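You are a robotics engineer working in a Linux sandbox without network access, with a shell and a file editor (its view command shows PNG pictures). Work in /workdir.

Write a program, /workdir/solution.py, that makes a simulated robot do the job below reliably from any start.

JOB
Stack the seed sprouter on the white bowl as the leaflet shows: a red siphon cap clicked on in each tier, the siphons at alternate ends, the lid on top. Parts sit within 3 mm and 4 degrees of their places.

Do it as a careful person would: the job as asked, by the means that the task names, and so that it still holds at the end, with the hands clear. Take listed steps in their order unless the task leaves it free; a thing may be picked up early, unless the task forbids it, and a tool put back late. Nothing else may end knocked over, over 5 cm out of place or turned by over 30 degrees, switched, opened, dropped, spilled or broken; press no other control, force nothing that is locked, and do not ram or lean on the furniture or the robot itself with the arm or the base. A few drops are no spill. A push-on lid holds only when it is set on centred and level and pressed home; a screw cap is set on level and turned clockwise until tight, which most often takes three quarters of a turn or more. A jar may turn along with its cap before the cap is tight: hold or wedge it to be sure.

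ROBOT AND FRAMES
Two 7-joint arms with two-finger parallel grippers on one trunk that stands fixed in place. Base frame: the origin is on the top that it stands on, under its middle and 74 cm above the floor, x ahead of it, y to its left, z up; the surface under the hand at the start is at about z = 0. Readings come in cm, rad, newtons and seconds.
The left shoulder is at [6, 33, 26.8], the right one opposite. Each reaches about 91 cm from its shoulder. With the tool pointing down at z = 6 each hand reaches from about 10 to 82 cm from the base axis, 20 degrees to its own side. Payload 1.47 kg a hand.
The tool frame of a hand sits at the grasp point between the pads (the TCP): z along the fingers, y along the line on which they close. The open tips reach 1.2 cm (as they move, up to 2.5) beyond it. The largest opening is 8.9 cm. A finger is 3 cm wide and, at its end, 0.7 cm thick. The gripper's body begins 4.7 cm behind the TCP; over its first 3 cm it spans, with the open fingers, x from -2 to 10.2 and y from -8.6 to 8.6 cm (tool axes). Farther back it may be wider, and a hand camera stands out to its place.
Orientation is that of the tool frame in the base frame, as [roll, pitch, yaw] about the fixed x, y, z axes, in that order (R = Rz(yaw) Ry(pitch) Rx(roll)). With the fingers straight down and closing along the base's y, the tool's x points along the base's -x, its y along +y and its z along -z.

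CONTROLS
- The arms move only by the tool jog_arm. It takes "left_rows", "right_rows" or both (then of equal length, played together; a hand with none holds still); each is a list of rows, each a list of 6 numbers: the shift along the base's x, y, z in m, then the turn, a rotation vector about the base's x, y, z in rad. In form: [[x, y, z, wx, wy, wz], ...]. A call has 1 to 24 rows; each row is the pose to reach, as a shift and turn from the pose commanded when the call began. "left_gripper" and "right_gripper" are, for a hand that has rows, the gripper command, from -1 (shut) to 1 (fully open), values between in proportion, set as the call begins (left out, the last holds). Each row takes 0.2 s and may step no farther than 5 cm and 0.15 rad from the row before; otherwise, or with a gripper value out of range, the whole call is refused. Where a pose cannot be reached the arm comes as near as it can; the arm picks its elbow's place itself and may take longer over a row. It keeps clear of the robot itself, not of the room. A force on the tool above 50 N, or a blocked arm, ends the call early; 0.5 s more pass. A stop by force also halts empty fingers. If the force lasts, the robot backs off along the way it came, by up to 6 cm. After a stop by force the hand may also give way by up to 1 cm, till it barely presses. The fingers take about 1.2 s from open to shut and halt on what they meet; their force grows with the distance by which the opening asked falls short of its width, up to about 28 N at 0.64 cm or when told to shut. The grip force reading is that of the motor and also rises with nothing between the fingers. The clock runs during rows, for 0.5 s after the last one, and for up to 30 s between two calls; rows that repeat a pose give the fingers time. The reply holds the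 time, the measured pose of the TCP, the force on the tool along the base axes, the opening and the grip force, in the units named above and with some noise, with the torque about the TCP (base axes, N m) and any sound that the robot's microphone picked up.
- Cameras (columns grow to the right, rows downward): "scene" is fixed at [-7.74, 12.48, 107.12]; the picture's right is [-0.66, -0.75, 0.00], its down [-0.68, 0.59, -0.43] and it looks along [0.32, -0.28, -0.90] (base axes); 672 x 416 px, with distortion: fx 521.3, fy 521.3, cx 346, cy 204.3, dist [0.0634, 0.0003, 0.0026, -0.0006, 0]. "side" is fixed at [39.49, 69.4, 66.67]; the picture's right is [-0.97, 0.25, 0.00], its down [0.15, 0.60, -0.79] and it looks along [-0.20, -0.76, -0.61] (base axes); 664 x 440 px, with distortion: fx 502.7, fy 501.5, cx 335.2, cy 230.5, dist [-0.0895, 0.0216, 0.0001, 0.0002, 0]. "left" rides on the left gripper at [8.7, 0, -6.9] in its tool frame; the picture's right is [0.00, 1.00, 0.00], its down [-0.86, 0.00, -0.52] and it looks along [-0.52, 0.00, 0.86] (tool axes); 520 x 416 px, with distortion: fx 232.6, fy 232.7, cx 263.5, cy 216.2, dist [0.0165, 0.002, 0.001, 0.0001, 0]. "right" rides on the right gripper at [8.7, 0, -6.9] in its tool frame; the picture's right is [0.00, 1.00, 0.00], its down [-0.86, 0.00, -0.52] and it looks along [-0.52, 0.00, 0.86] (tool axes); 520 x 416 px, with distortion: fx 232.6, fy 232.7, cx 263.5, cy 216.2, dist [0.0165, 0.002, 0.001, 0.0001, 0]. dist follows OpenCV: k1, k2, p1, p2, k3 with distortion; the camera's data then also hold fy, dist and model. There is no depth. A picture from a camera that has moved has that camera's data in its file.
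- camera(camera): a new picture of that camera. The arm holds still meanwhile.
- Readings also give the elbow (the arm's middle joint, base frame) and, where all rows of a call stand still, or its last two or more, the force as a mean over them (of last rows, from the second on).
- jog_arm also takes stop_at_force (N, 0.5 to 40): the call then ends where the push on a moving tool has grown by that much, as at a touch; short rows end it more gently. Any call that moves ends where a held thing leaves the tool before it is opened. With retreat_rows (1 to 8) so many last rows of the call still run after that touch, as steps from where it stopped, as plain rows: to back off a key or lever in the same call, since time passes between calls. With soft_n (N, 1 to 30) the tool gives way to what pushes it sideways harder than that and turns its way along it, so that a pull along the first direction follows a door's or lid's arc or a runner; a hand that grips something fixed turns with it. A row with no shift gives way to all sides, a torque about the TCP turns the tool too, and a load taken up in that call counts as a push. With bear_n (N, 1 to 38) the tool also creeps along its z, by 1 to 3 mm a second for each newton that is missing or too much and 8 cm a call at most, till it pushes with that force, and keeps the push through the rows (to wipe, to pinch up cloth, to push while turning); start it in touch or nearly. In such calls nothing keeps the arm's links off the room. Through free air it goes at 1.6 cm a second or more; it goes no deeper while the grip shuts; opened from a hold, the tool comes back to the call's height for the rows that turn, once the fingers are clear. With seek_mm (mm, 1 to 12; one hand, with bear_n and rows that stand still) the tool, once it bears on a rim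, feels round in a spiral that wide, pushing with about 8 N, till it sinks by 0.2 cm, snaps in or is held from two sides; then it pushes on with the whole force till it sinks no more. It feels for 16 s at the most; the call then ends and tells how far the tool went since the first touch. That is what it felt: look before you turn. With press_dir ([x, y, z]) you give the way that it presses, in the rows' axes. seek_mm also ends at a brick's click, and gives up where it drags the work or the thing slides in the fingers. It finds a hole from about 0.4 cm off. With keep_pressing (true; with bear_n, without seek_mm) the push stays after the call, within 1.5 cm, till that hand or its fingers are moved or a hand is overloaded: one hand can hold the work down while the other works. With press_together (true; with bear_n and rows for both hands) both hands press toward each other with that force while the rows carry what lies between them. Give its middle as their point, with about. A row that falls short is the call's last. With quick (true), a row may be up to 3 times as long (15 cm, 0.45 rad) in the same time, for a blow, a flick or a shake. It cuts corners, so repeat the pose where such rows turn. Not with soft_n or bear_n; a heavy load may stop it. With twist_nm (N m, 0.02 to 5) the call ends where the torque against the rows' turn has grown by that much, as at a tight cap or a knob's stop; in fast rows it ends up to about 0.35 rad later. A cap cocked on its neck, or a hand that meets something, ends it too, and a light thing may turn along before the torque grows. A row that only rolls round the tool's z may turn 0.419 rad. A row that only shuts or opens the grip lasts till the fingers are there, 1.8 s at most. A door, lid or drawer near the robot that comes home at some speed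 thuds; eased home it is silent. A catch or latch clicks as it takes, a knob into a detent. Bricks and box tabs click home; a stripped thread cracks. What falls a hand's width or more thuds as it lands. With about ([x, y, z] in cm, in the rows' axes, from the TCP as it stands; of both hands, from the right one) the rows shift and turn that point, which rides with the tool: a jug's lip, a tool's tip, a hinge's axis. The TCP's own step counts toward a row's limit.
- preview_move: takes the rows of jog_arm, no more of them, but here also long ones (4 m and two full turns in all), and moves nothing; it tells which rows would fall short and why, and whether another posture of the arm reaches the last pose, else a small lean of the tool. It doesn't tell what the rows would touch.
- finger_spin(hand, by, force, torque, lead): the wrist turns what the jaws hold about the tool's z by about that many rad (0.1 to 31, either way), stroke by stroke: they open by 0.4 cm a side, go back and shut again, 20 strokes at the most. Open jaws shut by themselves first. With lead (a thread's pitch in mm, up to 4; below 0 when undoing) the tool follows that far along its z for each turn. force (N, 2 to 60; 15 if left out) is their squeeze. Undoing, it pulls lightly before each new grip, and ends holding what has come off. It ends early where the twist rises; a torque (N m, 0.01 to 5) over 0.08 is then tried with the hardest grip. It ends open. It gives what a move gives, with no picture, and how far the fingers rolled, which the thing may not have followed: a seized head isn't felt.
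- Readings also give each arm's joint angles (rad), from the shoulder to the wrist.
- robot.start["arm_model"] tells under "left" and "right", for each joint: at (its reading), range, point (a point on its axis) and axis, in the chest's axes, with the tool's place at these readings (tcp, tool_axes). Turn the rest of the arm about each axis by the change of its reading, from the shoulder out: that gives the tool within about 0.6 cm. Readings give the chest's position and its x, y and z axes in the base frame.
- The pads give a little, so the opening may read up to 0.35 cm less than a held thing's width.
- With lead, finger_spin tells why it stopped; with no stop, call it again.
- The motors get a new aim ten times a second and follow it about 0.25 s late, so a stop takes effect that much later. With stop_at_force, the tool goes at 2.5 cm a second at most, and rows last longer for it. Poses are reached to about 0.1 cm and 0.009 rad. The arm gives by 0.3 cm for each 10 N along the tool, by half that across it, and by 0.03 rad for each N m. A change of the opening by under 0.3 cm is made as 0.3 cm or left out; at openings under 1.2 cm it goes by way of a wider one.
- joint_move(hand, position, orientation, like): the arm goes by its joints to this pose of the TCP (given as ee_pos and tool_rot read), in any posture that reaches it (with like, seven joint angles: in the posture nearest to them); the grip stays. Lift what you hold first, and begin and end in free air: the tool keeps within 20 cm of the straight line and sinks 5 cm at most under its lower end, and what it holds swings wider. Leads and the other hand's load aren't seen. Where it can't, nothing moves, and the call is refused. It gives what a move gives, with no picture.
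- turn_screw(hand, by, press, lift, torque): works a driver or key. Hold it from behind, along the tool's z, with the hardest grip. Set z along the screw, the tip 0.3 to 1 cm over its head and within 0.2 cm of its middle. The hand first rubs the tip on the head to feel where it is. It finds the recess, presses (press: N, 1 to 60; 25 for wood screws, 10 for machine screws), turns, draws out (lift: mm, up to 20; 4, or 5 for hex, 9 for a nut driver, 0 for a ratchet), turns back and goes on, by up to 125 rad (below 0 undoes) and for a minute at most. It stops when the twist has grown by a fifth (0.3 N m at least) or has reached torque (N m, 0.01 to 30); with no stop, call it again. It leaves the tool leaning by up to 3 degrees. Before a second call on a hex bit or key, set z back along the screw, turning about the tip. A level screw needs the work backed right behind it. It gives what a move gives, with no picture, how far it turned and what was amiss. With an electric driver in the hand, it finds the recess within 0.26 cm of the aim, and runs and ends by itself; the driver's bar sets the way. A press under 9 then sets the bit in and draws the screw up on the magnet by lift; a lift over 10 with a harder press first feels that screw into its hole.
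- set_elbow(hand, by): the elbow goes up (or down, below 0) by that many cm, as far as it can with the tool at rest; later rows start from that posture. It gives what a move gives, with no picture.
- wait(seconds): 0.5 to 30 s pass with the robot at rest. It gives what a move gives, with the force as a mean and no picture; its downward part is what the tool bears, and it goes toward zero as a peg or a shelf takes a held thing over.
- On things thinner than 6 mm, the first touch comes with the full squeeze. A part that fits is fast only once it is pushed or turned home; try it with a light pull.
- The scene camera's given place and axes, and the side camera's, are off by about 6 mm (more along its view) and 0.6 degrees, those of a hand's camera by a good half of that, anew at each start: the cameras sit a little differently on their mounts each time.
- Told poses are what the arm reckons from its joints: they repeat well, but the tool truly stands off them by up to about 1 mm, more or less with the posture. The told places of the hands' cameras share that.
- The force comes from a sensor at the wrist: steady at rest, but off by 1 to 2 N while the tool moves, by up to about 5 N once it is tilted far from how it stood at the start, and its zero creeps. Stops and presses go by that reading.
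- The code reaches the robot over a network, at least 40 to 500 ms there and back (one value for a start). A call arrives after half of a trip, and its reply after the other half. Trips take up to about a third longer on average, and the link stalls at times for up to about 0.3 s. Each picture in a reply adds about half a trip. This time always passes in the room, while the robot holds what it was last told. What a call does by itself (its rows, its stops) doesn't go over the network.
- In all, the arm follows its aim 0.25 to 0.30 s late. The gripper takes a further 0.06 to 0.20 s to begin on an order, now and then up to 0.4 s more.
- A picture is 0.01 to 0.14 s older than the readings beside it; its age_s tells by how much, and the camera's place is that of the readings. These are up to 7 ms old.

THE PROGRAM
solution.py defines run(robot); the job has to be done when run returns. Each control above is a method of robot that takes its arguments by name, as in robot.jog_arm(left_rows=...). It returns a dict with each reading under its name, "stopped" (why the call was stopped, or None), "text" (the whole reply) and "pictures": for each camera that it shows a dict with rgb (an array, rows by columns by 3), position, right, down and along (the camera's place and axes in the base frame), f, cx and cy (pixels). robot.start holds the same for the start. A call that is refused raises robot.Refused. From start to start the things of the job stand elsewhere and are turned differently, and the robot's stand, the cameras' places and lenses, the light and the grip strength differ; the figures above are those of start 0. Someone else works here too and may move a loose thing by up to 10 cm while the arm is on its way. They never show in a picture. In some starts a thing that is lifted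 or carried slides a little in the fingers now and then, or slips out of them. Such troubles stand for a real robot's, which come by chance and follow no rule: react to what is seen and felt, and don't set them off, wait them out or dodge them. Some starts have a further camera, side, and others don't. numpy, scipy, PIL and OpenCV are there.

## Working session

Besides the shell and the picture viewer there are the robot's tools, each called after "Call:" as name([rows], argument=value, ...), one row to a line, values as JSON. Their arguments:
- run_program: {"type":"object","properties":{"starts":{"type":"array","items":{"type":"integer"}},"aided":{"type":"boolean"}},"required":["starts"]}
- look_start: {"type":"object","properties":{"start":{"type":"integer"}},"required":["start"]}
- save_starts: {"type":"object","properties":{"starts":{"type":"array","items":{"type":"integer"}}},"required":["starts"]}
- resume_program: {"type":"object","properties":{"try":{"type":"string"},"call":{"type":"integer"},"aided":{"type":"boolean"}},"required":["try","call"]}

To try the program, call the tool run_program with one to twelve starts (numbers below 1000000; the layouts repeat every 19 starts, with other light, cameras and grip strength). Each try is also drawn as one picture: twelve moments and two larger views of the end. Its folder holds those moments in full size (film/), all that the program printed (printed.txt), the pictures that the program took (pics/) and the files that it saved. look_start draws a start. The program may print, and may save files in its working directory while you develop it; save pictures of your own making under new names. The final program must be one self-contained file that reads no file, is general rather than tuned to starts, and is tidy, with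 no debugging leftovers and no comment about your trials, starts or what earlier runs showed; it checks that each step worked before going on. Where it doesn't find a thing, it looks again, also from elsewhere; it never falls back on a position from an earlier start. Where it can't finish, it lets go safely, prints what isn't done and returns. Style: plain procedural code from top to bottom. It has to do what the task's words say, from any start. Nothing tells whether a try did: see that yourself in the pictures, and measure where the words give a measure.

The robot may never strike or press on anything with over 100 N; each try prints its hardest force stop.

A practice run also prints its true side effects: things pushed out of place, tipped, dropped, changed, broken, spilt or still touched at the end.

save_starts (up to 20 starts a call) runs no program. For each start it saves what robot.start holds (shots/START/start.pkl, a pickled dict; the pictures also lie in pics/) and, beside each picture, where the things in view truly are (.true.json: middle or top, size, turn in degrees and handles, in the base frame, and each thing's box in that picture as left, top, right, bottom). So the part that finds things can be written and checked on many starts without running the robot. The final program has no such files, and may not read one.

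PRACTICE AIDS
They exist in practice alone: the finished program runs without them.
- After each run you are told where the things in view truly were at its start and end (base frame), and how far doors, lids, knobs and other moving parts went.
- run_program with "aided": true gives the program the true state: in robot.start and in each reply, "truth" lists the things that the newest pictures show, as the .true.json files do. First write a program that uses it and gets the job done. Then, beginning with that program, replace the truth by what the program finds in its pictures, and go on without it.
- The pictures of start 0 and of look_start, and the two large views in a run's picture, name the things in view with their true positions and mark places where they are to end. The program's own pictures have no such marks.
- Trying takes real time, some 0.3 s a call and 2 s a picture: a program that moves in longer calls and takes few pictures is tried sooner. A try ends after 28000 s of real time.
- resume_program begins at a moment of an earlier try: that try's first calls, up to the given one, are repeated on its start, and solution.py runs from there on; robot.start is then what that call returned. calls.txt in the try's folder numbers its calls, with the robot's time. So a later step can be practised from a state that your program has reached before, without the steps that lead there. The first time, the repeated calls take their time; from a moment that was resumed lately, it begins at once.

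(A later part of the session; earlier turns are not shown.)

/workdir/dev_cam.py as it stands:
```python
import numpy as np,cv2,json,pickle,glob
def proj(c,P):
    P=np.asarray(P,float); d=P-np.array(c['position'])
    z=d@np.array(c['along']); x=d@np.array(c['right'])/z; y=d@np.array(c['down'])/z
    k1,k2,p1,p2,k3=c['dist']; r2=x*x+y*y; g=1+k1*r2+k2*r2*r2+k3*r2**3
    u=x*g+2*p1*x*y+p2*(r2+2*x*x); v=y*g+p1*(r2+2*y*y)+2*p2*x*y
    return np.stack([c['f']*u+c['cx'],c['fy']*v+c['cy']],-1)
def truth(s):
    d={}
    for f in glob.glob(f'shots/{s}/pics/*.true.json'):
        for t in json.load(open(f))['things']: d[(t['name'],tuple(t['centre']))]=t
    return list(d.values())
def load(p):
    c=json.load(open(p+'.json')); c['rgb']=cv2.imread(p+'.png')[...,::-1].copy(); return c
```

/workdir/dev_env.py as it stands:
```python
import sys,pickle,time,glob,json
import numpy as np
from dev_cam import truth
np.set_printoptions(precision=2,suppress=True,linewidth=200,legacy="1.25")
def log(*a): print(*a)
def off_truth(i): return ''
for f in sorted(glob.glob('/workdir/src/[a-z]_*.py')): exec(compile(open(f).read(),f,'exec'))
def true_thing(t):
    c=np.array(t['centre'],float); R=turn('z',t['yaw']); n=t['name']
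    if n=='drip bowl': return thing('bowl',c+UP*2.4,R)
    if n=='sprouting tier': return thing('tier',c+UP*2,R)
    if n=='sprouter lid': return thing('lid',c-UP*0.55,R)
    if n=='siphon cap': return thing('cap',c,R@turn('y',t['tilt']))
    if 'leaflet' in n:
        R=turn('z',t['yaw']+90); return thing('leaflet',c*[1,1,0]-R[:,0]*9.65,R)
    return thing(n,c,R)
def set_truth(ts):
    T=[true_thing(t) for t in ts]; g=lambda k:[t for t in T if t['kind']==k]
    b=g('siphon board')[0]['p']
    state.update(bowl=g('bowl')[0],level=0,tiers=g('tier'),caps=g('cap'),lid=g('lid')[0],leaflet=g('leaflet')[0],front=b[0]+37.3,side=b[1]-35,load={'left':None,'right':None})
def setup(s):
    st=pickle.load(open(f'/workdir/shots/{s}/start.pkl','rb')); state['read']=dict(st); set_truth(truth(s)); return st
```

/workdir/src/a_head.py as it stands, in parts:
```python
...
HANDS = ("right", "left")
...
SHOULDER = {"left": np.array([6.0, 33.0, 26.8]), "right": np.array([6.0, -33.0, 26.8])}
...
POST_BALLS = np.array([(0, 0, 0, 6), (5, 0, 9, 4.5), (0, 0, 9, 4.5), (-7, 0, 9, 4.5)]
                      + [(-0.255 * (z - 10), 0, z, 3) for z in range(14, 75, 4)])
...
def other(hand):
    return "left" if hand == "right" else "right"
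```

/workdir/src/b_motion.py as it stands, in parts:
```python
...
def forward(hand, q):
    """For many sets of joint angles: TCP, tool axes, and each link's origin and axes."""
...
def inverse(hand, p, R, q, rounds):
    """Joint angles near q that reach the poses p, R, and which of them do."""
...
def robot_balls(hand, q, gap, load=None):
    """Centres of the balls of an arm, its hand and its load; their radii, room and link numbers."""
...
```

View /workdir/v/p.png

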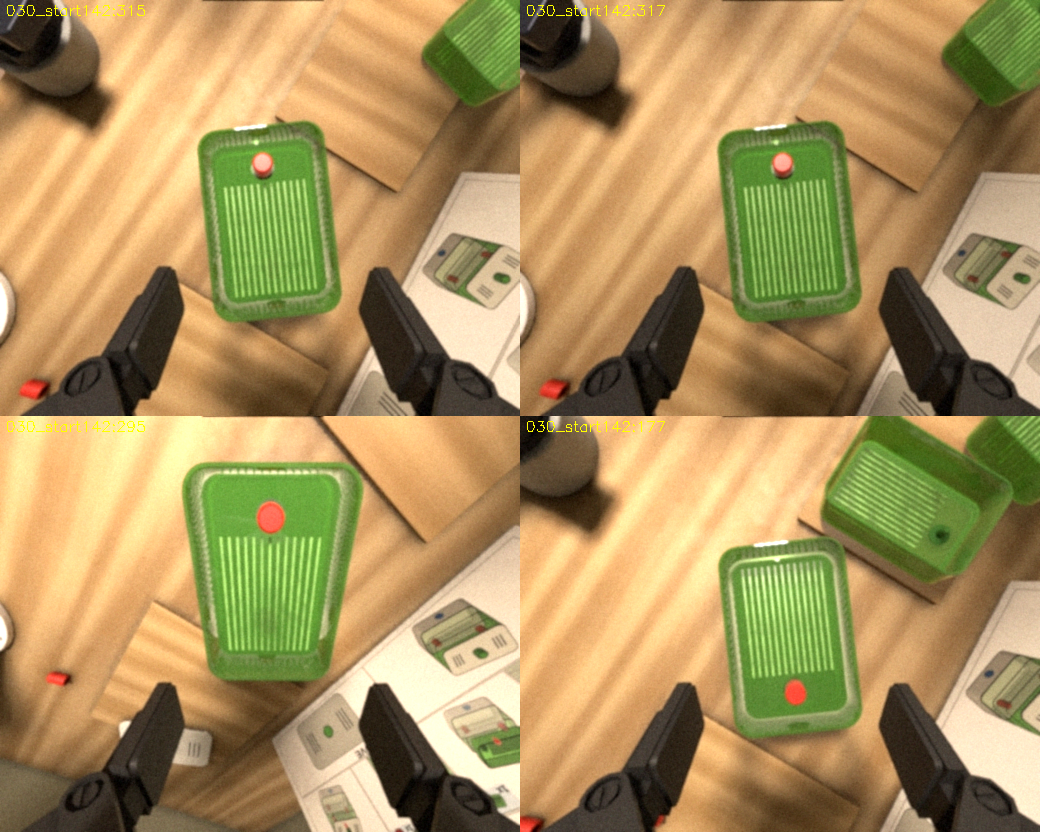

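```bash
cd /workdir && cat > dev_swing2.py <<'EOF'
import sys,glob,pickle,numpy as np
from dev_env import *
np.set_printoptions(precision=2,suppress=True,linewidth=220)
rows=[]
for d in sorted(sum([glob.glob('/workdir/runs/%s*'%a) for a in sys.argv[1:]],[])):
    try: tape=pickle.load(open(d+'/tape.pkl','rb'))
    except OSError: continue
    read={}
    for n,(name,kw,r) in enumerate(tape):
        if isinstance(r,str): continue
        if name=='jog_arm':
            hand='left' if 'left_rows' in kw else 'right'
            q0=np.array(read[hand+'_joint angles']); q1=np.array(r[hand+'_joint angles'])
            c,rad,room,links=robot_balls(hand,q1,r[hand+'_finger_gap'])
            o,orad,_,ol=robot_balls(other(hand),np.array(read[other(hand)+'_joint angles']),8.9)
            mv=links>=1
            B=np.vstack([np.c_[o[0],orad],POST_BALLS])
            G=cdist(c[0][mv],B[:,:3])-B[:,3]-rad[mv][:,None]
            i,j=np.unravel_index(G.argmin(),G.shape)
            own=np.linalg.norm(c[0][links<=1][:,None]-c[0][links>=4][None],axis=2)-rad[links<=1][:,None]-rad[links>=4][None]
            if G.min()<4.3 or own.min()<4.3:
                p,R=forward(hand,q1)[:2]
                q,good=inverse(hand,p,R,q0[None],30)
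                e=np.linalg.norm(forward(hand,q)[2][0,3]-forward(hand,q1)[2][0,3])
                a,b=np.unravel_index(own.argmin(),own.shape)
                print(d.split('/')[-1],n,hand,'elbow %.1f'%e,'p',p[0],'gap %.2f'%G.min(),'ball',(c[0][mv][i]-p[0])@R[0],rad[mv][i],'to',B[j],'own %.2f'%own.min(),a,(c[0][links>=4][b]-p[0])@R[0])
        read.update(r)
EOF
python dev_swing2.py 024 025 026 027 028 029 030 | cut -c1-220 | awk 'NR%1==0' | head -90
```

```text
024_start65 180 right elbow 0.0 p [19.33 -1.75  4.73] gap 4.08 ball [-0.  -5.2 -4.9] 1.4 to [5.  0.  9.  4.5] own 11.31 9 [-14.36   2.04 -38.02]
024_start65 181 right elbow 0.0 p [19.45 -1.83  3.47] gap 4.23 ball [ 0.  -5.2 -4.9] 1.4 to [5.  0.  9.  4.5] own 11.22 9 [-13.67   2.07 -38.35]
024_start65 635 right elbow 0.0 p [13.43 13.26 17.77] gap 3.52 ball [-4.5 -0.8 -9.4] 1.9 to [ 6.12 25.5  26.8   5.  ] own 17.97 10 [  4.7   19.29 -33.35]
024_start65 636 right elbow 0.0 p [13.52 13.21 15.9 ] gap 3.67 ball [-4.5 -0.8 -9.4] 1.9 to [ 6.12 25.5  26.8   5.  ] own 17.72 10 [  4.73  18.82 -33.95]
024_start65 637 right elbow 0.0 p [13.46 13.23 15.93] gap 3.57 ball [-4.5 -0.8 -9.4] 1.9 to [ 6.12 25.5  26.8   5.  ] own 17.81 10 [  4.81  18.91 -33.81]
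024_start65 638 right elbow 0.0 p [13.42 13.25 15.99] gap 3.61 ball [-4.5 -0.8 -9.4] 1.9 to [ 6.12 25.5  26.8   5.  ] own 17.72 10 [  4.77  18.81 -33.95]
024_start65 641 right elbow 0.0 p [13.66 13.38 14.79] gap 3.80 ball [-4.5 -0.8 -9.4] 1.9 to [ 6.12 25.5  26.8   5.  ] own 17.64 10 [  4.71  18.51 -34.33]
024_start65 642 right elbow 0.0 p [13.65 13.31 14.77] gap 3.86 ball [-4.5 -0.8 -9.4] 1.9 to [ 6.12 25.5  26.8   5.  ] own 17.61 10 [  4.71  18.5  -34.34]
024_start65 643 right elbow 0.0 p [13.65 13.31 14.77] gap 3.86 ball [-4.5 -0.8 -9.4] 1.9 to [ 6.12 25.5  26.8   5.  ] own 17.61 10 [  4.71  18.5  -34.34]
024_start65 647 right elbow 0.0 p [13.64 13.3  15.91] gap 3.60 ball [-4.5 -0.8 -9.4] 1.9 to [ 6.12 25.5  26.8   5.  ] own 17.82 10 [  4.75  18.9  -33.85]
024_start65 651 right elbow 0.0 p [13.49 13.37 17.76] gap 3.42 ball [-4.5 -0.8 -9.4] 1.9 to [ 6.12 25.5  26.8   5.  ] own 18.03 10 [  4.81  19.3  -33.3 ]
024_start65 652 right elbow 0.0 p [13.53 13.37 15.94] gap 3.52 ball [-4.5 -0.8 -9.4] 1.9 to [ 6.12 25.5  26.8   5.  ] own 17.79 10 [  4.83  18.82 -33.92]
024_start65 655 right elbow 0.0 p [13.61 13.29 14.73] gap 3.84 ball [-4.5 -0.8 -9.4] 1.9 to [ 6.12 25.5  26.8   5.  ] own 17.59 10 [  5.    18.41 -34.36]
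024_start65 656 right elbow 0.0 p [13.65 13.29 14.71] gap 3.88 ball [-4.5 -0.8 -9.4] 1.9 to [ 6.12 25.5  26.8   5.  ] own 17.61 10 [  4.82  18.48 -34.34]
024_start65 657 right elbow 0.0 p [13.49 13.26 14.77] gap 3.82 ball [-4.5 -0.8 -9.4] 1.9 to [ 6.12 25.5  26.8   5.  ] own 17.61 10 [  4.85  18.5  -34.3 ]
024_start65 658 right elbow 0.0 p [13.58 13.34 13.32] gap 4.24 ball [-4.5 -0.8 -9.4] 1.9 to [ 6.12 25.5  26.8   5.  ] own 17.47 10 [  4.87  18.08 -34.76]
024_start65 662 right elbow 0.0 p [13.6 13.3 15.4] gap 3.70 ball [-4.5 -0.8 -9.4] 1.9 to [ 6.12 25.5  26.8   5.  ] own 17.70 10 [  4.8   18.69 -34.09]
024_start65 739 right elbow 0.0 p [ 11.43 -23.01   9.54] gap 12.46 ball [-0.   -5.18 -4.9 ] 1.4 to [5.  0.  9.  4.5] own 3.86 2 [-1.15  1.94  2.11]
024_start65 742 right elbow 0.0 p [ 11.43 -22.9    9.54] gap 12.31 ball [ 0.   -5.18 -4.9 ] 1.4 to [5.  0.  9.  4.5] own 3.93 2 [-1.15  1.95  2.11]
024_start65 743 right elbow 0.0 p [ 11.53 -23.03   9.53] gap 12.51 ball [-0.   -5.18 -4.9 ] 1.4 to [5.  0.  9.  4.5] own 3.90 2 [-1.15  1.95  2.11]
024_start65 744 right elbow 0.0 p [ 11.46 -22.91   9.64] gap 12.40 ball [ 0.   -5.18 -4.9 ] 1.4 to [5.  0.  9.  4.5] own 3.94 2 [-1.15  1.94  2.11]
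024_start65 745 right elbow 0.2 p [ 11.41 -23.01   4.3 ] gap 11.97 ball [ 0.   -5.18 -4.9 ] 1.4 to [5.  0.  9.  4.5] own 3.67 1 [-1.15  1.94  2.11]
024_start65 746 right elbow 0.0 p [ 11.48 -22.98   3.17] gap 12.03 ball [-0.   -5.18 -4.9 ] 1.4 to [5.  0.  9.  4.5] own 3.97 1 [-1.15  1.94  2.11]
024_start65 747 right elbow 0.0 p [ 11.48 -22.98   3.17] gap 12.07 ball [ -0.   -1.3 -12. ] 3.7 to [5.  0.  9.  4.5] own 4.11 1 [-1.15  1.17  2.15]
024_start65 748 right elbow 0.0 p [ 11.44 -23.04   4.12] gap 12.23 ball [ 0. -2. -8.] 3.3 to [5.  0.  9.  4.5] own 3.83 1 [-1.15  1.16  2.15]
024_start65 749 right elbow 0.7 p [ 11.41 -22.97   9.57] gap 12.83 ball [ 1.5 -3.6 -6. ] 1.6 to [5.  0.  9.  4.5] own 4.01 2 [-1.15  1.17  2.15]
024_start65 864 right elbow 0.1 p [32.94 27.59  5.08] gap 3.89 ball [ -0.   -0.  -27.7] 4.6 to [ 6.02 25.5  26.8   5.  ] own 22.11 10 [ -0.32 -16.89 -36.48]
024_start65 865 right elbow 0.0 p [32.73 27.68  4.01] gap 3.35 ball [  0.    0.  -27.7] 4.6 to [ 6.02 25.5  26.8   5.  ] own 22.11 10 [ -0.93 -16.64 -36.65]
024_start65 866 right elbow 0.0 p [32.86 27.67  4.14] gap 3.47 ball [ -0.    0.  -27.7] 4.6 to [ 6.02 25.5  26.8   5.  ] own 22.11 10 [ -0.93 -16.64 -36.65]
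024_start65 867 right elbow 0.0 p [32.86 27.67  4.14] gap 3.47 ball [ -0.    0.  -27.7] 4.6 to [ 6.02 25.5  26.8   5.  ] own 22.11 10 [ -0.93 -16.64 -36.65]
024_start65 868 right elbow 0.0 p [32.8  27.66  5.15] gap 3.55 ball [ -0.    0.  -27.7] 4.6 to [ 6.02 25.5  26.8   5.  ] own 22.08 10 [ -0.74 -16.84 -36.5 ]
024_start67 443 left elbow 0.0 p [ 11.83 -22.79   9.52] gap 3.76 ball [-1.15  2.21  2.07] 0.36 to [  6.  -33.    9.8   4.6] own 20.17 10 [-10.29 -16.95 -33.39]
024_start67 446 left elbow 0.0 p [ 11.98 -22.82   9.58] gap 3.81 ball [-1.15  2.21  2.07] 0.36 to [  6.  -33.    9.8   4.6] own 20.20 10 [-10.34 -16.95 -33.35]
024_start67 447 left elbow 0.0 p [ 11.85 -22.71   9.45] gap 3.86 ball [-1.15  2.19  2.07] 0.36 to [  6.  -33.    9.8   4.6] own 20.16 10 [-10.33 -16.93 -33.39]
024_start67 448 left elbow 0.0 p [ 11.87 -22.82   9.53] gap 3.76 ball [-1.15  2.18  2.07] 0.36 to [  6.  -33.    9.8   4.6] own 20.24 10 [-10.26 -17.01 -33.33]
024_start67 449 left elbow 0.1 p [ 11.94 -22.76   4.31] gap 3.68 ball [-1.15  2.19  2.07] 0.36 to [  6.  -33.    4.8   4.8] own 20.27 10 [-11.28 -15.5  -34.25]
024_start67 450 left elbow 0.0 p [ 11.9  -22.8    3.18] gap 3.87 ball [-1.15  2.19  2.07] 0.36 to [  6.  -33.    4.8   4.8] own 20.28 10 [-11.39 -15.17 -34.49]
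024_start67 452 left elbow 0.0 p [ 11.9  -22.81   4.13] gap 4.10 ball [-1.15  1.44  2.15] 0.36 to [  6.  -33.    4.8   4.8] own 20.25 10 [-11.23 -15.44 -34.34]
024_start68 657 right elbow 0.2 p [ 11.27 -20.99   4.18] gap 10.29 ball [ 0.   -5.19 -4.9 ] 1.4 to [5.  0.  9.  4.5] own 3.68 8 [-20.48  -1.93 -32.24]
024_start68 658 right elbow 0.0 p [ 11.28 -21.     2.87] gap 10.41 ball [-0.   -5.19 -4.9 ] 1.4 to [5.  0.  9.  4.5] own 3.52 8 [-19.88  -1.67 -33.22]
024_start68 659 right elbow 0.0 p [ 11.28 -21.02   2.93] gap 10.67 ball [-0. -2. -8.] 3.3 to [5.  0.  9.  4.5] own 3.47 8 [-19.87  -1.91 -33.19]
024_start68 660 right elbow 0.0 p [ 11.28 -20.94   3.97] gap 10.65 ball [ 1.5 -3.6 -6. ] 1.6 to [5.  0.  9.  4.5] own 3.69 8 [-20.34  -2.21 -32.42]
024_start71 394 left elbow 0.0 p [ 23.95 -36.21   3.95] gap 4.16 ball [ -0.    0.  -27.7] 4.6 to [  6.09 -25.5   26.8    5.  ] own 22.18 10 [  9.19   7.29 -39.12]
024_start71 395 left elbow 0.0 p [ 23.89 -36.17   4.98] gap 4.24 ball [ -0.   -0.  -27.7] 4.6 to [  6.09 -25.5   26.8    5.  ] own 22.12 10 [  9.47   7.31 -39.05]
025_start103 146 right elbow 0.0 p [19.45 -1.8   4.88] gap 4.18 ball [-0.   -5.18 -4.9 ] 1.4 to [5.  0.  9.  4.5] own 11.26 9 [-14.36   2.02 -38.02]
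025_start103 147 right elbow 0.0 p [19.34 -1.91  3.52] gap 4.06 ball [ 0.   -5.18 -4.9 ] 1.4 to [5.  0.  9.  4.5] own 11.16 9 [-13.69   2.   -38.34]
025_start103 432 right elbow 0.0 p [ 11.39 -23.02   9.55] gap 12.44 ball [ 0.  -5.2 -4.9] 1.4 to [5.  0.  9.  4.5] own 3.81 2 [-1.15  1.97  2.1 ]
025_start103 435 right elbow 0.0 p [ 11.22 -23.12   9.55] gap 12.46 ball [-0.  -5.2 -4.9] 1.4 to [5.  0.  9.  4.5] own 3.65 2 [-1.15  1.97  2.1 ]
025_start103 436 right elbow 0.0 p [ 11.3  -23.1    9.57] gap 12.49 ball [ 0.  -5.2 -4.9] 1.4 to [5.  0.  9.  4.5] own 3.71 2 [-1.15  1.97  2.1 ]
025_start103 437 right elbow 0.0 p [ 11.3  -23.1    9.57] gap 12.49 ball [ 0.  -5.2 -4.9] 1.4 to [5.  0.  9.  4.5] own 3.71 2 [-1.15  1.97  2.1 ]
025_start103 438 right elbow 0.1 p [ 11.33 -23.14   4.34] gap 12.05 ball [ 0.  -5.2 -4.9] 1.4 to [5.  0.  9.  4.5] own 3.53 1 [-1.15  1.97  2.1 ]
025_start103 439 right elbow 0.0 p [ 11.3  -23.15   3.11] gap 12.12 ball [ -0.   -1.3 -12. ] 3.7 to [5.  0.  9.  4.5] own 3.77 1 [-1.15  1.97  2.1 ]
025_start103 440 right elbow 0.0 p [ 11.32 -23.15   3.11] gap 12.15 ball [  0.   -1.3 -12. ] 3.7 to [5.  0.  9.  4.5] own 3.91 1 [-1.15  1.19  2.15]
025_start103 441 right elbow 0.0 p [ 11.31 -23.17   4.08] gap 12.32 ball [-0. -2. -8.] 3.3 to [5.  0.  9.  4.5] own 3.66 1 [-1.15  1.19  2.15]
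025_start103 442 right elbow 0.7 p [ 11.27 -23.12   9.63] gap 12.95 ball [ 1.5 -3.6 -6. ] 1.6 to [5.  0.  9.  4.5] own 3.80 2 [-1.15  1.19  2.15]
025_start105 471 left elbow 0.0 p [ 11.76 -22.78   9.57] gap 3.73 ball [-1.15  2.21  2.07] 0.36 to [  6.  -33.    9.8   4.6] own 20.09 10 [-10.24 -16.86 -33.52]
025_start105 474 left elbow 0.0 p [ 11.85 -22.79   9.63] gap 3.75 ball [-1.15  2.21  2.07] 0.36 to [  6.  -33.    9.8   4.6] own 20.14 10 [-10.35 -16.89 -33.41]
025_start105 475 left elbow 0.1 p [ 11.73 -22.79   4.19] gap 3.56 ball [-1.15  2.21  2.07] 0.36 to [  6.  -33.    4.8   4.8] own 20.25 10 [-10.99 -15.63 -34.33]
025_start105 476 left elbow 0.0 p [ 11.7  -22.73   3.12] gap 3.83 ball [-1.15  2.21  2.07] 0.36 to [  6.  -33.    4.8   4.8] own 20.25 10 [-11.32 -15.18 -34.52]
025_start105 478 left elbow 0.0 p [ 11.75 -22.77   4.09] gap 4.07 ball [-1.15  1.45  2.15] 0.36 to [  6.  -33.    4.8   4.8] own 20.23 10 [-11.15 -15.46 -34.38]
025_start106 508 right elbow 0.1 p [ 11.24 -21.05   4.21] gap 10.36 ball [ 0.   -5.17 -4.9 ] 1.4 to [5.  0.  9.  4.5] own 3.87 8 [-20.49  -1.87 -32.23]
025_start106 509 right elbow 0.0 p [ 11.36 -20.93   3.1 ] gap 10.36 ball [-0.   -5.17 -4.9 ] 1.4 to [5.  0.  9.  4.5] own 3.73 8 [-19.96  -1.54 -33.11]
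025_start106 510 right elbow 0.0 p [ 11.38 -20.88   3.07] gap 10.55 ball [-0. -2. -8.] 3.3 to [5.  0.  9.  4.5] own 3.76 8 [-19.95  -1.5  -33.13]
025_start106 511 right elbow 0.0 p [ 11.34 -20.83   4.04] gap 10.56 ball [ 0. -2. -8.] 3.3 to [5.  0.  9.  4.5] own 3.93 8 [-20.39  -1.78 -32.41]
025_start108 277 left elbow 0.0 p [ 39.86 -14.51   9.38] gap 4.00 ball [  0.    0.  -27.7] 4.6 to [  6.02 -25.5   26.8    5.  ] own 22.27 10 [ 15.5  -16.05 -27.62]
025_start109 329 left elbow 0.0 p [ 23.88 -36.19   3.97] gap 4.26 ball [ -0.   -0.  -27.7] 4.6 to [  6.09 -25.5   26.8    5.  ] own 22.19 10 [  9.43   7.24 -39.07]
025_start110 453 left elbow 0.0 p [ 16.97 -20.86   9.44] gap 4.14 ball [ -0.    0.  -16.5] 4.4 to [  6.07 -25.5   26.8    5.  ] own 17.74 10 [-13.75   0.74 -38.37]
025_start110 454 left elbow 0.0 p [ 16.96 -20.87   9.49] gap 4.29 ball [ -0.   -0.  -16.5] 4.4 to [  6.07 -25.5   26.8    5.  ] own 17.68 10 [-13.57   1.05 -38.44]
025_start110 458 left elbow 0.1 p [ 16.99 -20.92   9.08] gap 4.23 ball [  0.   -0.  -16.5] 4.4 to [  6.07 -25.5   26.8    5.  ] own 17.72 10 [-13.56   0.8  -38.46]
025_start110 533 left elbow 0.0 p [ 16.62 -21.27  10.28] gap 4.29 ball [-4.5  0.8 -9.4] 1.9 to [  6.12 -25.5   26.8    5.  ] own 20.60 10 [ -6.85 -18.49 -33.53]
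025_start110 536 left elbow 0.0 p [ 16.45 -21.35  10.38] gap 4.07 ball [-4.5  0.8 -9.4] 1.9 to [  6.12 -25.5   26.8    5.  ] own 20.64 10 [ -7.09 -18.45 -33.47]
025_start110 537 left elbow 0.0 p [ 16.44 -21.36  10.26] gap 4.13 ball [-4.5  0.8 -9.4] 1.9 to [  6.12 -25.5   26.8    5.  ] own 20.66 10 [ -7.09 -18.47 -33.45]
025_start110 538 left elbow 0.0 p [ 16.44 -21.36  10.26] gap 4.13 ball [-4.5  0.8 -9.4] 1.9 to [  6.12 -25.5   26.8    5.  ] own 20.66 10 [ -7.09 -18.47 -33.45]
025_start110 543 left elbow 0.1 p [ 16.57 -21.24  10.21] gap 4.30 ball [-4.5  0.8 -9.4] 1.9 to [  6.12 -25.5   26.8    5.  ] own 20.62 10 [ -7.01 -18.46 -33.5 ]
026_start112 337 left elbow 0.0 p [ 15.53 -27.2    9.6 ] gap 3.69 ball [-1.15  1.95  2.11] 0.36 to [  6.  -33.    9.8   4.6] own 22.69 10 [ -8.05 -19.33 -31.56]
026_start112 340 left elbow 0.0 p [ 15.59 -27.18   9.6 ] gap 3.73 ball [-1.15  1.95  2.11] 0.36 to [  6.  -33.    9.8   4.6] own 22.76 10 [ -8.19 -19.39 -31.34]
026_start112 341 left elbow 0.0 p [ 15.55 -27.14   9.67] gap 3.71 ball [-1.15  1.95  2.11] 0.36 to [  6.  -33.    9.8   4.6] own 22.70 10 [ -8.2  -19.3  -31.49]
026_start112 342 left elbow 0.0 p [ 15.55 -27.14   9.67] gap 3.71 ball [-1.15  1.95  2.11] 0.36 to [  6.  -33.    9.8   4.6] own 22.70 10 [ -8.2  -19.3  -31.49]
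026_start112 343 left elbow 7.6 p [ 15.47 -27.11   8.53] gap 3.68 ball [-1.15  1.95  2.11] 0.36 to [  6.  -33.    4.8   4.8] own 22.88 10 [-12.79 -17.74 -29.33]
026_start112 344 left elbow 0.2 p [ 15.4  -27.23   3.09] gap 3.73 ball [-1.15  1.95  2.11] 0.36 to [  6.  -33.    4.8   4.8] own 22.88 10 [-13.42 -16.71 -30.51]
026_start112 345 left elbow 0.0 p [ 15.52 -27.21   3.09] gap 4.11 ball [-1.15  1.19  2.15] 0.36 to [  6.  -33.    4.8   4.8] own 22.88 10 [-13.42 -16.71 -30.51]
026_start112 346 left elbow 0.0 p [ 15.49 -27.17   4.03] gap 3.84 ball [-1.15  1.19  2.15] 0.36 to [  6.  -33.    4.8   4.8] own 22.86 10 [-13.3  -16.89 -30.34]
026_start112 347 left elbow 0.2 p [ 15.54 -27.1    9.56] gap 4.02 ball [-1.15  1.19  2.15] 0.36 to [  6.  -33.    9.8   4.6] own 22.89 10 [-12.46 -18.   -29.26]
026_start113 309 left elbow 0.0 p [ 17.67 -19.35   9.67] gap 3.69 ball [ -0.   -0.  -16.5] 4.4 to [  6.09 -25.5   26.8    5.  ] own 19.64 10 [-18.55  -0.74 -34.93]
026_start113 312 left elbow 0.1 p [ 17.7  -19.34   5.47] gap 3.91 ball [  0.    0.  -20.7] 4.2 to [  6.09 -25.5   26.8    5.  ] own 19.46 10 [-17.49  -0.73 -35.97]
026_start113 313 left elbow 0.0 p [ 17.6  -19.39   4.31] gap 3.93 ball [ -0.   -0.  -20.7] 4.2 to [  6.09 -25.5   26.8    5.  ] own 19.44 10 [-17.19  -0.76 -36.22]
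026_start113 314 left elbow 0.0 p [ 17.7  -19.36   4.31] gap 4.03 ball [  0.   -0.  -20.7] 4.2 to [  6.09 -25.5   26.8    5.  ] own 19.44 10 [-17.2   -0.6  -36.22]
026_start113 315 left elbow 0.0 p [ 17.71 -19.37   5.34] gap 3.94 ball [  0.    0.  -20.7] 4.2 to [  6.09 -25.5   26.8    5.  ] own 19.46 10 [-17.44  -0.65 -36.01]
026_start113 316 left elbow 0.1 p [ 17.76 -19.25   9.66] gap 3.83 ball [ -0.    0.  -16.5] 4.4 to [  6.09 -25.5   26.8    5.  ] own 19.61 10 [-18.54  -0.7  -34.94]
026_start113 417 right elbow 0.1 p [ 11.39 -20.52   4.25] gap 4.11 ball [ 9.3  0.  -8.3] 2.0 to [5.  0.  9.  4.5] own 5.96 1 [-1.15 -1.95  2.11]
```

```bash
cd /workdir && cat > dev_swing3.py <<'EOF'
import sys,glob,pickle,numpy as np
from dev_env import *
np.set_printoptions(precision=2,suppress=True,linewidth=220)
for d in sorted(sum([glob.glob('/workdir/runs/%s*'%a) for a in sys.argv[1:]],[])):
    try: tape=pickle.load(open(d+'/tape.pkl','rb'))
    except OSError: continue
    read={}
    for n,(name,kw,r) in enumerate(tape):
        if isinstance(r,str): continue
        if name=='jog_arm':
            hand='left' if 'left_rows' in kw else 'right'
            q0=np.array(read[hand+'_joint angles']); q1=np.array(r[hand+'_joint angles'])
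            c,rad,room,links=robot_balls(hand,q1,r[hand+'_finger_gap'])
            m=(links==7)&(c[0][:,2]<22)
            for h in HANDS:
                g=np.linalg.norm((c[0][m]-SHOULDER[h])[:,:2],axis=1)-rad[m]
                if m.any() and g.min()<8.5:
                    p,R=forward(hand,q1)[:2]
                    q,good=inverse(hand,p,R,q0[None],30)
                    e=np.linalg.norm(forward(hand,q)[2][0,3]-forward(hand,q1)[2][0,3])
                    print(d.split('/')[-1],n,hand,'own' if h==hand else 'oth','elbow %.1f'%e,'radial %.2f'%g.min(),'z %.1f'%c[0][m][g.argmin(),2],'r',rad[m][g.argmin()],'gap',r[hand+'_finger_gap'], (r.get('stopped') or '')[:40])
        read.update(r)
EOF
python dev_swing3.py 024 025 026 027 028 029 030 | cut -c1-220 | head -120
```

```text
024_start65 739 right own elbow 0.0 radial 8.39 z 8.7 r 0.36 gap 3.19 
024_start65 742 right own elbow 0.0 radial 8.47 z 8.7 r 0.36 gap 3.19 
024_start65 743 right own elbow 0.0 radial 8.43 z 8.7 r 0.36 gap 3.19 
024_start65 744 right own elbow 0.0 radial 8.48 z 8.8 r 0.36 gap 3.19 
024_start65 745 right own elbow 0.2 radial 8.37 z 3.4 r 0.36 gap 3.19 
024_start65 746 right own elbow 0.0 radial 8.43 z 2.3 r 0.36 gap 3.19 
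024_start65 748 right own elbow 0.0 radial 8.49 z 3.2 r 0.36 gap 1.63 
024_start67 443 left oth elbow 0.0 radial 8.29 z 8.7 r 0.36 gap 3.71 
024_start67 446 left oth elbow 0.0 radial 8.34 z 8.7 r 0.36 gap 3.71 
024_start67 447 left oth elbow 0.0 radial 8.38 z 8.6 r 0.36 gap 3.67 
024_start67 448 left oth elbow 0.0 radial 8.29 z 8.7 r 0.36 gap 3.67 
024_start67 449 left oth elbow 0.1 radial 8.38 z 3.5 r 0.36 gap 3.67 
024_start67 450 left oth elbow 0.0 radial 8.32 z 2.3 r 0.36 gap 3.67 
025_start103 432 right own elbow 0.0 radial 8.34 z 8.7 r 0.36 gap 3.24 
025_start103 435 right own elbow 0.0 radial 8.17 z 8.7 r 0.36 gap 3.24 
025_start103 436 right own elbow 0.0 radial 8.24 z 8.7 r 0.36 gap 3.24 
025_start103 437 right own elbow 0.0 radial 8.24 z 8.7 r 0.36 gap 3.24 
025_start103 438 right own elbow 0.1 radial 8.22 z 3.4 r 0.36 gap 3.24 
025_start103 439 right own elbow 0.0 radial 8.19 z 2.2 r 0.36 gap 3.24 
025_start103 440 right own elbow 0.0 radial 8.33 z 2.2 r 0.36 gap 1.68 
025_start103 441 right own elbow 0.0 radial 8.31 z 3.2 r 0.36 gap 1.68 
025_start103 442 right own elbow 0.7 radial 8.33 z 8.7 r 0.36 gap 1.68 
025_start105 471 left oth elbow 0.0 radial 8.26 z 8.7 r 0.36 gap 3.72 
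025_start105 474 left oth elbow 0.0 radial 8.30 z 8.8 r 0.36 gap 3.72 
025_start105 475 left oth elbow 0.1 radial 8.24 z 3.3 r 0.36 gap 3.72 
025_start105 476 left oth elbow 0.0 radial 8.27 z 2.3 r 0.36 gap 3.72 
026_start112 337 left oth elbow 0.0 radial 8.17 z 8.3 r 0.36 gap 3.2 
026_start112 340 left oth elbow 0.0 radial 8.21 z 8.4 r 0.36 gap 3.2 
026_start112 341 left oth elbow 0.0 radial 8.20 z 8.4 r 0.36 gap 3.2 
026_start112 342 left oth elbow 0.0 radial 8.20 z 8.4 r 0.36 gap 3.2 
026_start112 343 left oth elbow 7.6 radial 8.13 z 7.3 r 0.36 gap 3.2 
026_start112 344 left oth elbow 0.2 radial 8.02 z 1.8 r 0.36 gap 3.2 
026_start112 345 left oth elbow 0.0 radial 8.41 z 1.8 r 0.36 gap 1.68 
026_start112 346 left oth elbow 0.0 radial 8.40 z 2.7 r 0.36 gap 1.68 
026_start112 347 left oth elbow 0.2 radial 8.48 z 8.3 r 0.36 gap 1.68 
026_start114 100 left oth elbow 0.0 radial 8.48 z 9.3 r 0.36 gap 8.88 
026_start114 124 left oth elbow 0.0 radial 8.45 z 9.3 r 0.36 gap 8.88 
026_start122 441 right own elbow 0.0 radial 8.37 z 8.7 r 0.36 gap 3.19 
026_start122 444 right own elbow 0.0 radial 8.35 z 8.7 r 0.36 gap 3.19 
026_start122 445 right own elbow 0.0 radial 8.24 z 8.7 r 0.36 gap 3.19 
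026_start122 446 right own elbow 0.0 radial 8.23 z 8.7 r 0.36 gap 3.19 
026_start122 447 right own elbow 0.2 radial 8.24 z 3.4 r 0.36 gap 3.19 
026_start122 448 right own elbow 0.0 radial 8.30 z 2.2 r 0.36 gap 3.19 
026_start122 449 right own elbow 0.0 radial 8.38 z 2.2 r 0.36 gap 1.68 
026_start122 450 right own elbow 0.0 radial 8.42 z 3.1 r 0.36 gap 1.68 
026_start122 451 right own elbow 0.7 radial 8.43 z 8.8 r 0.36 gap 1.68 
027_start124 432 right own elbow 0.0 radial 8.17 z 8.7 r 0.36 gap 3.67 
027_start124 435 right own elbow 0.0 radial 8.31 z 8.7 r 0.36 gap 3.67 
027_start124 436 right own elbow 0.0 radial 8.32 z 8.7 r 0.36 gap 3.67 
027_start124 437 right own elbow 0.0 radial 8.31 z 3.4 r 0.36 gap 3.67 
027_start124 438 right own elbow 0.0 radial 8.40 z 2.2 r 0.36 gap 3.67 
027_start131 395 left oth elbow 0.0 radial 8.28 z 8.2 r 0.36 gap 3.24 
027_start131 398 left oth elbow 0.0 radial 8.24 z 8.4 r 0.36 gap 3.24 
027_start131 399 left oth elbow 0.0 radial 8.20 z 3.0 r 0.36 gap 3.24 
027_start131 400 left oth elbow 0.0 radial 8.31 z 1.7 r 0.36 gap 3.24 
027_start133 104 left oth elbow 0.1 radial 8.37 z 9.2 r 0.36 gap 8.88 
027_start133 128 left oth elbow 0.0 radial 8.39 z 9.2 r 0.36 gap 8.88 
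028_start143 431 left oth elbow 0.0 radial 8.43 z 9.2 r 0.36 gap 3.68 
028_start143 434 left oth elbow 0.0 radial 8.47 z 9.2 r 0.36 gap 3.68 
028_start143 435 left oth elbow 0.0 radial 8.39 z 9.2 r 0.36 gap 3.68 
028_start143 436 left oth elbow 0.0 radial 8.37 z 9.2 r 0.36 gap 3.68 
028_start143 437 left oth elbow 0.0 radial 8.47 z 3.8 r 0.36 gap 3.68 
028_start143 438 left oth elbow 0.0 radial 8.41 z 2.6 r 0.36 gap 3.68 
030_start150 357 left oth elbow 0.0 radial 8.09 z 8.3 r 0.36 gap 3.19 
030_start150 360 left oth elbow 0.0 radial 8.10 z 8.2 r 0.36 gap 3.19 
030_start150 361 left oth elbow 1.3 radial 8.04 z 8.3 r 0.36 gap 3.19 
030_start150 362 left oth elbow 14.0 radial 8.05 z 8.2 r 0.36 gap 3.19 
030_start150 363 left oth elbow 10.6 radial 8.02 z 7.6 r 0.36 gap 3.19 stopped in row 4 (left hand): the arm wa
030_start150 364 left oth elbow 0.0 radial 8.15 z 7.6 r 0.36 gap 3.19 
030_start150 400 left oth elbow 0.0 radial 8.10 z 8.3 r 0.36 gap 3.25 
030_start150 403 left oth elbow 0.0 radial 8.23 z 8.2 r 0.36 gap 3.25 
030_start150 404 left oth elbow 0.0 radial 8.06 z 8.3 r 0.36 gap 3.25 
030_start150 405 left oth elbow 0.0 radial 8.24 z 8.2 r 0.36 gap 3.25 
030_start150 406 left oth elbow 0.0 radial 8.20 z 3.1 r 0.36 gap 3.25 
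030_start150 407 left oth elbow 0.0 radial 8.06 z 2.0 r 0.36 gap 3.25 
030_start150 408 left oth elbow 0.0 radial 8.40 z 1.9 r 0.36 gap 1.68 
030_start150 409 left oth elbow 0.0 radial 8.45 z 2.8 r 0.36 gap 1.68 
030_start150 410 left oth elbow 0.0 radial 8.32 z 6.0 r 0.36 gap 1.68 
030_start152 262 left oth elbow 0.0 radial 8.44 z 7.3 r 0.36 gap 1.68 
030_start152 264 left oth elbow 0.0 radial 8.44 z 7.3 r 0.36 gap 1.68 
```

```bash
cd /workdir && cp -r src /tmp/src_030 && cat dev_sub.py && cat dev_plan.py && cat dev_near.py
```

```text
def sub(path,old,new):
    path='/workdir/src/'+path
    s=open(path).read()
    assert s.count(old)==1,(path,s.count(old),old)
    open(path,'w').write(s.replace(old,new))
def cut(path,start,end,new):
    path='/workdir/src/'+path
    s=open(path).read()
    assert s.count(start)==1,(path,s.count(start),start)
    a=s.index(start); b=s.index(end,a+1) if end else len(s)
    open(path,'w').write(s[:a]+new+s[b:])
from dev_env import *
import dev_env
def log(*a): pass
dev_env.log=log
def setq(hand,q):
    state['read'][hand+'_joint angles']=list(q); state['read'][other(hand)+'_joint angles']=list(PARKED)
STAT=[]
def go(plan,load=None,gap=3):
    h=plan['hand']
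    state['read'][other(h)+'_joint angles']=list(PARKED)
    q0=joints(h); path=find_path(h,plan['posture'],gap,load)
    setq(h,plan['posture'])
    if path is None: return 'NOPATH'
    if load is None: return len(path)
    line=np.vstack([np.linspace(a,b,15) for a,b in zip([q0]+path,path)]); tcp,tool=forward(h,line)[:2]; tip=tcp+2.4*tool[:,:,2]
    L=np.linalg.norm(np.diff(tip,axis=0),axis=1).sum(); STAT.append((load['kind']+('R' if 'way' not in plan else ''),tip[:,2].max(),L,len(path)))
    return '%d z%.0f L%.0f'%(len(path),tip[:,2].max(),L)
def carry(pl,make,gap):
    h=pl['hand']; state['load'][h]=pl['load']; p2=make(); b=go(p2,pl['load'],gap); state['load'][h]=None
    return p2,b
def sim(s):
    setup(s); state.update(failed=[],places=[],clicked=0,astray=None,unreached={'left':[],'right':[]})
    [c.update(sure=True) for c in state['caps']]; setq('right',LOOKOUT); out=[]; t0=time.time()
    for level in range(3):
        caps=np.mean([c['p'] for c in state['caps']],0)
        t=min(state['tiers'],key=lambda t:np.linalg.norm(t['p']-caps))
        pl=cheapest(tray_plan(t,h) for h in HANDS)
        if not pl: out.append('T:FAIL'); 
        else:
            a=go(pl); forget(t)
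            p2,b=carry(pl,lambda:choose(pl['hand'],seat_options(pl['load']),0.3),0.3)
            out.append('T%s%.1f(%s,%s)'%(pl['hand'][0],pl['cost'],a,b))
        forget(t); state['places'].append({**t,'p':t['p']-UP*4}); state['level']+=1
        cap=min(state['caps'],key=lambda c:np.linalg.norm(c['p']-stack_top()['p']))
        txt='C%d:'%round(tilt_of(cap['R']))
        for k in range(4):
            pl=cheapest(direct_plan(cap,h) for h in HANDS) or regrasp_plan(cap)
            if not pl: txt+='FAIL'; break
            a=go(pl); forget(cap)
            if 'then' not in pl:
                p2,b=carry(pl,lambda:choose(pl['hand'],seat_options(pl['load']),1.7),1.7)
                txt+='D%s%.1f(%s,%s)'%(pl['hand'][0],pl['cost'],a,b); break
            pl['load']=squared(pl['load']); p2,b=carry(pl,lambda:set_down_plan(pl['hand'],pl['load'],pl["then"],cap,pl["spots"]),1.7)
            lean=np.degrees(np.arctan2(pl['route'][0][1][2,0],-pl['route'][0][1][2,2]))
            txt+='%s%s[%.0f>%d%s]%.1f(%s,%s) '%('S' if upright_lean(squared(pl['load'])['R'][:,2]).round()==pl['then'] and pl['gap']<3.5 else 'L',pl['hand'][0],lean,pl['then'],'e' if pl['gap']>3.5 else 's' if abs(pl['load']['R'][1,2])>0.2 else '',pl['cost'],a,b)
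            p,R=p2['route'][0]; cap=thing('cap',p+R@pl['load']['p'],R@pl['load']['R']); cap['sure']=True; state['caps'].append(cap)
        forget(cap); out.append(txt)
    pl=cheapest(tray_plan(state['lid'],h) for h in HANDS)
    if pl:
        a=go(pl); forget(state['lid']); p2,b=carry(pl,lambda:choose(pl['hand'],seat_options(pl['load']),2.3),2.3)
    out.append('Lid%s%.1f(%s,%s)'%(pl['hand'][0],pl['cost'],a,b) if pl else 'Lid:FAIL')
    print(s,' | '.join(out),'%.0fs'%(time.time()-t0),flush=True)
if __name__=='__main__':
    for s in map(int,sys.argv[1:]): sim(s)
    for k in('tier','capR','cap','lid'):
        a=np.array([s[1:] for s in STAT if s[0]==k]); print(k,len(a),*[np.percentile(a[:,i],[50,75,90,100]) for i in range(3)])
from dev_plan import *
def scene(s,level):
    setup(s); state.update(failed=[],places=[],clicked=0,astray=None,unreached={'left':[],'right':[]}); setq('right',LOOKOUT)
    for k in range(level):
        caps=np.mean([c['p'] for c in state['caps']],0); t=min(state['tiers'],key=lambda t:np.linalg.norm(t['p']-caps)); forget(t)
        state['places'].append({**t,'p':t['p']-UP*4}); state['level']+=1
    state['caps']=[]
def against(what,rng):
    if what=='stack':
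        b=state['bowl']; o=outline(0,8); k=rng.integers(len(o)); pt=o[k]; n=unit(np.sign(pt)*np.maximum(np.abs(pt)-[HALF_LENGTH-CORNER,HALF_WIDTH-CORNER],0))
        pt=placed(b,np.r_[pt,0]); n=b['R']@np.r_[n,0]
    else:
        L=state['leaflet']
        if what=='front': pt=placed(L,np.array([0,rng.uniform(-21,21),0])); n=-L['R'][:,0]
        else: sg=rng.choice([-1,1]); pt=placed(L,np.array([rng.uniform(0,8),sg*21,0])); n=sg*L['R'][:,1]
    a=rng.choice([90,90,rng.uniform(0,90),rng.uniform(0,90),0])*rng.choice([-1,1]); gap=rng.choice([0,0,0.5,1.5])
    d=CAP_HALF*np.cos(np.radians(a))+CAP_RADIUS*abs(np.sin(np.radians(a)))+gap
    cap=thing('cap',(pt+n*d)*[1,1,0]+UP*CAP_RADIUS,turn('z',heading_of(n)+a+rng.choice([0,180]))@turn('y',90)); cap['sure']=True
    return cap,a,gap,heading_of(n)
if __name__=='__main__':
    what=sys.argv[1]; rng=np.random.default_rng(int(sys.argv[2])); ok=0; N=int(sys.argv[3])
    for i in range(N):
        s=int(rng.integers(19)); level=int(rng.integers(1,4)); scene(s,level)
        cap,a,gap,hn=against(what,rng); state['caps']=[cap]; t0=time.time()
        pl=regrasp_plan(cap); ok+=pl is not None
        txt='NONE'
        if pl:
            R=pl['route'][0][1]; txt='%s cost %.1f lean %.0f firm %.2f across %.2f'%(pl['hand'],pl['cost'],np.degrees(np.arctan2(R[2,0],-R[2,2])),firmness(pl['load']['p'],pl['load']['R'][:,2]),abs(pl['load']['R'][1,2]))
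        print(s,'level',level,cap['p'][:2],'normal %.0f'%hn,'angle %.0f'%a,'gap',gap,txt,'%.1fs'%(time.time()-t0),flush=True)
    print(what,ok,'of',N)
```

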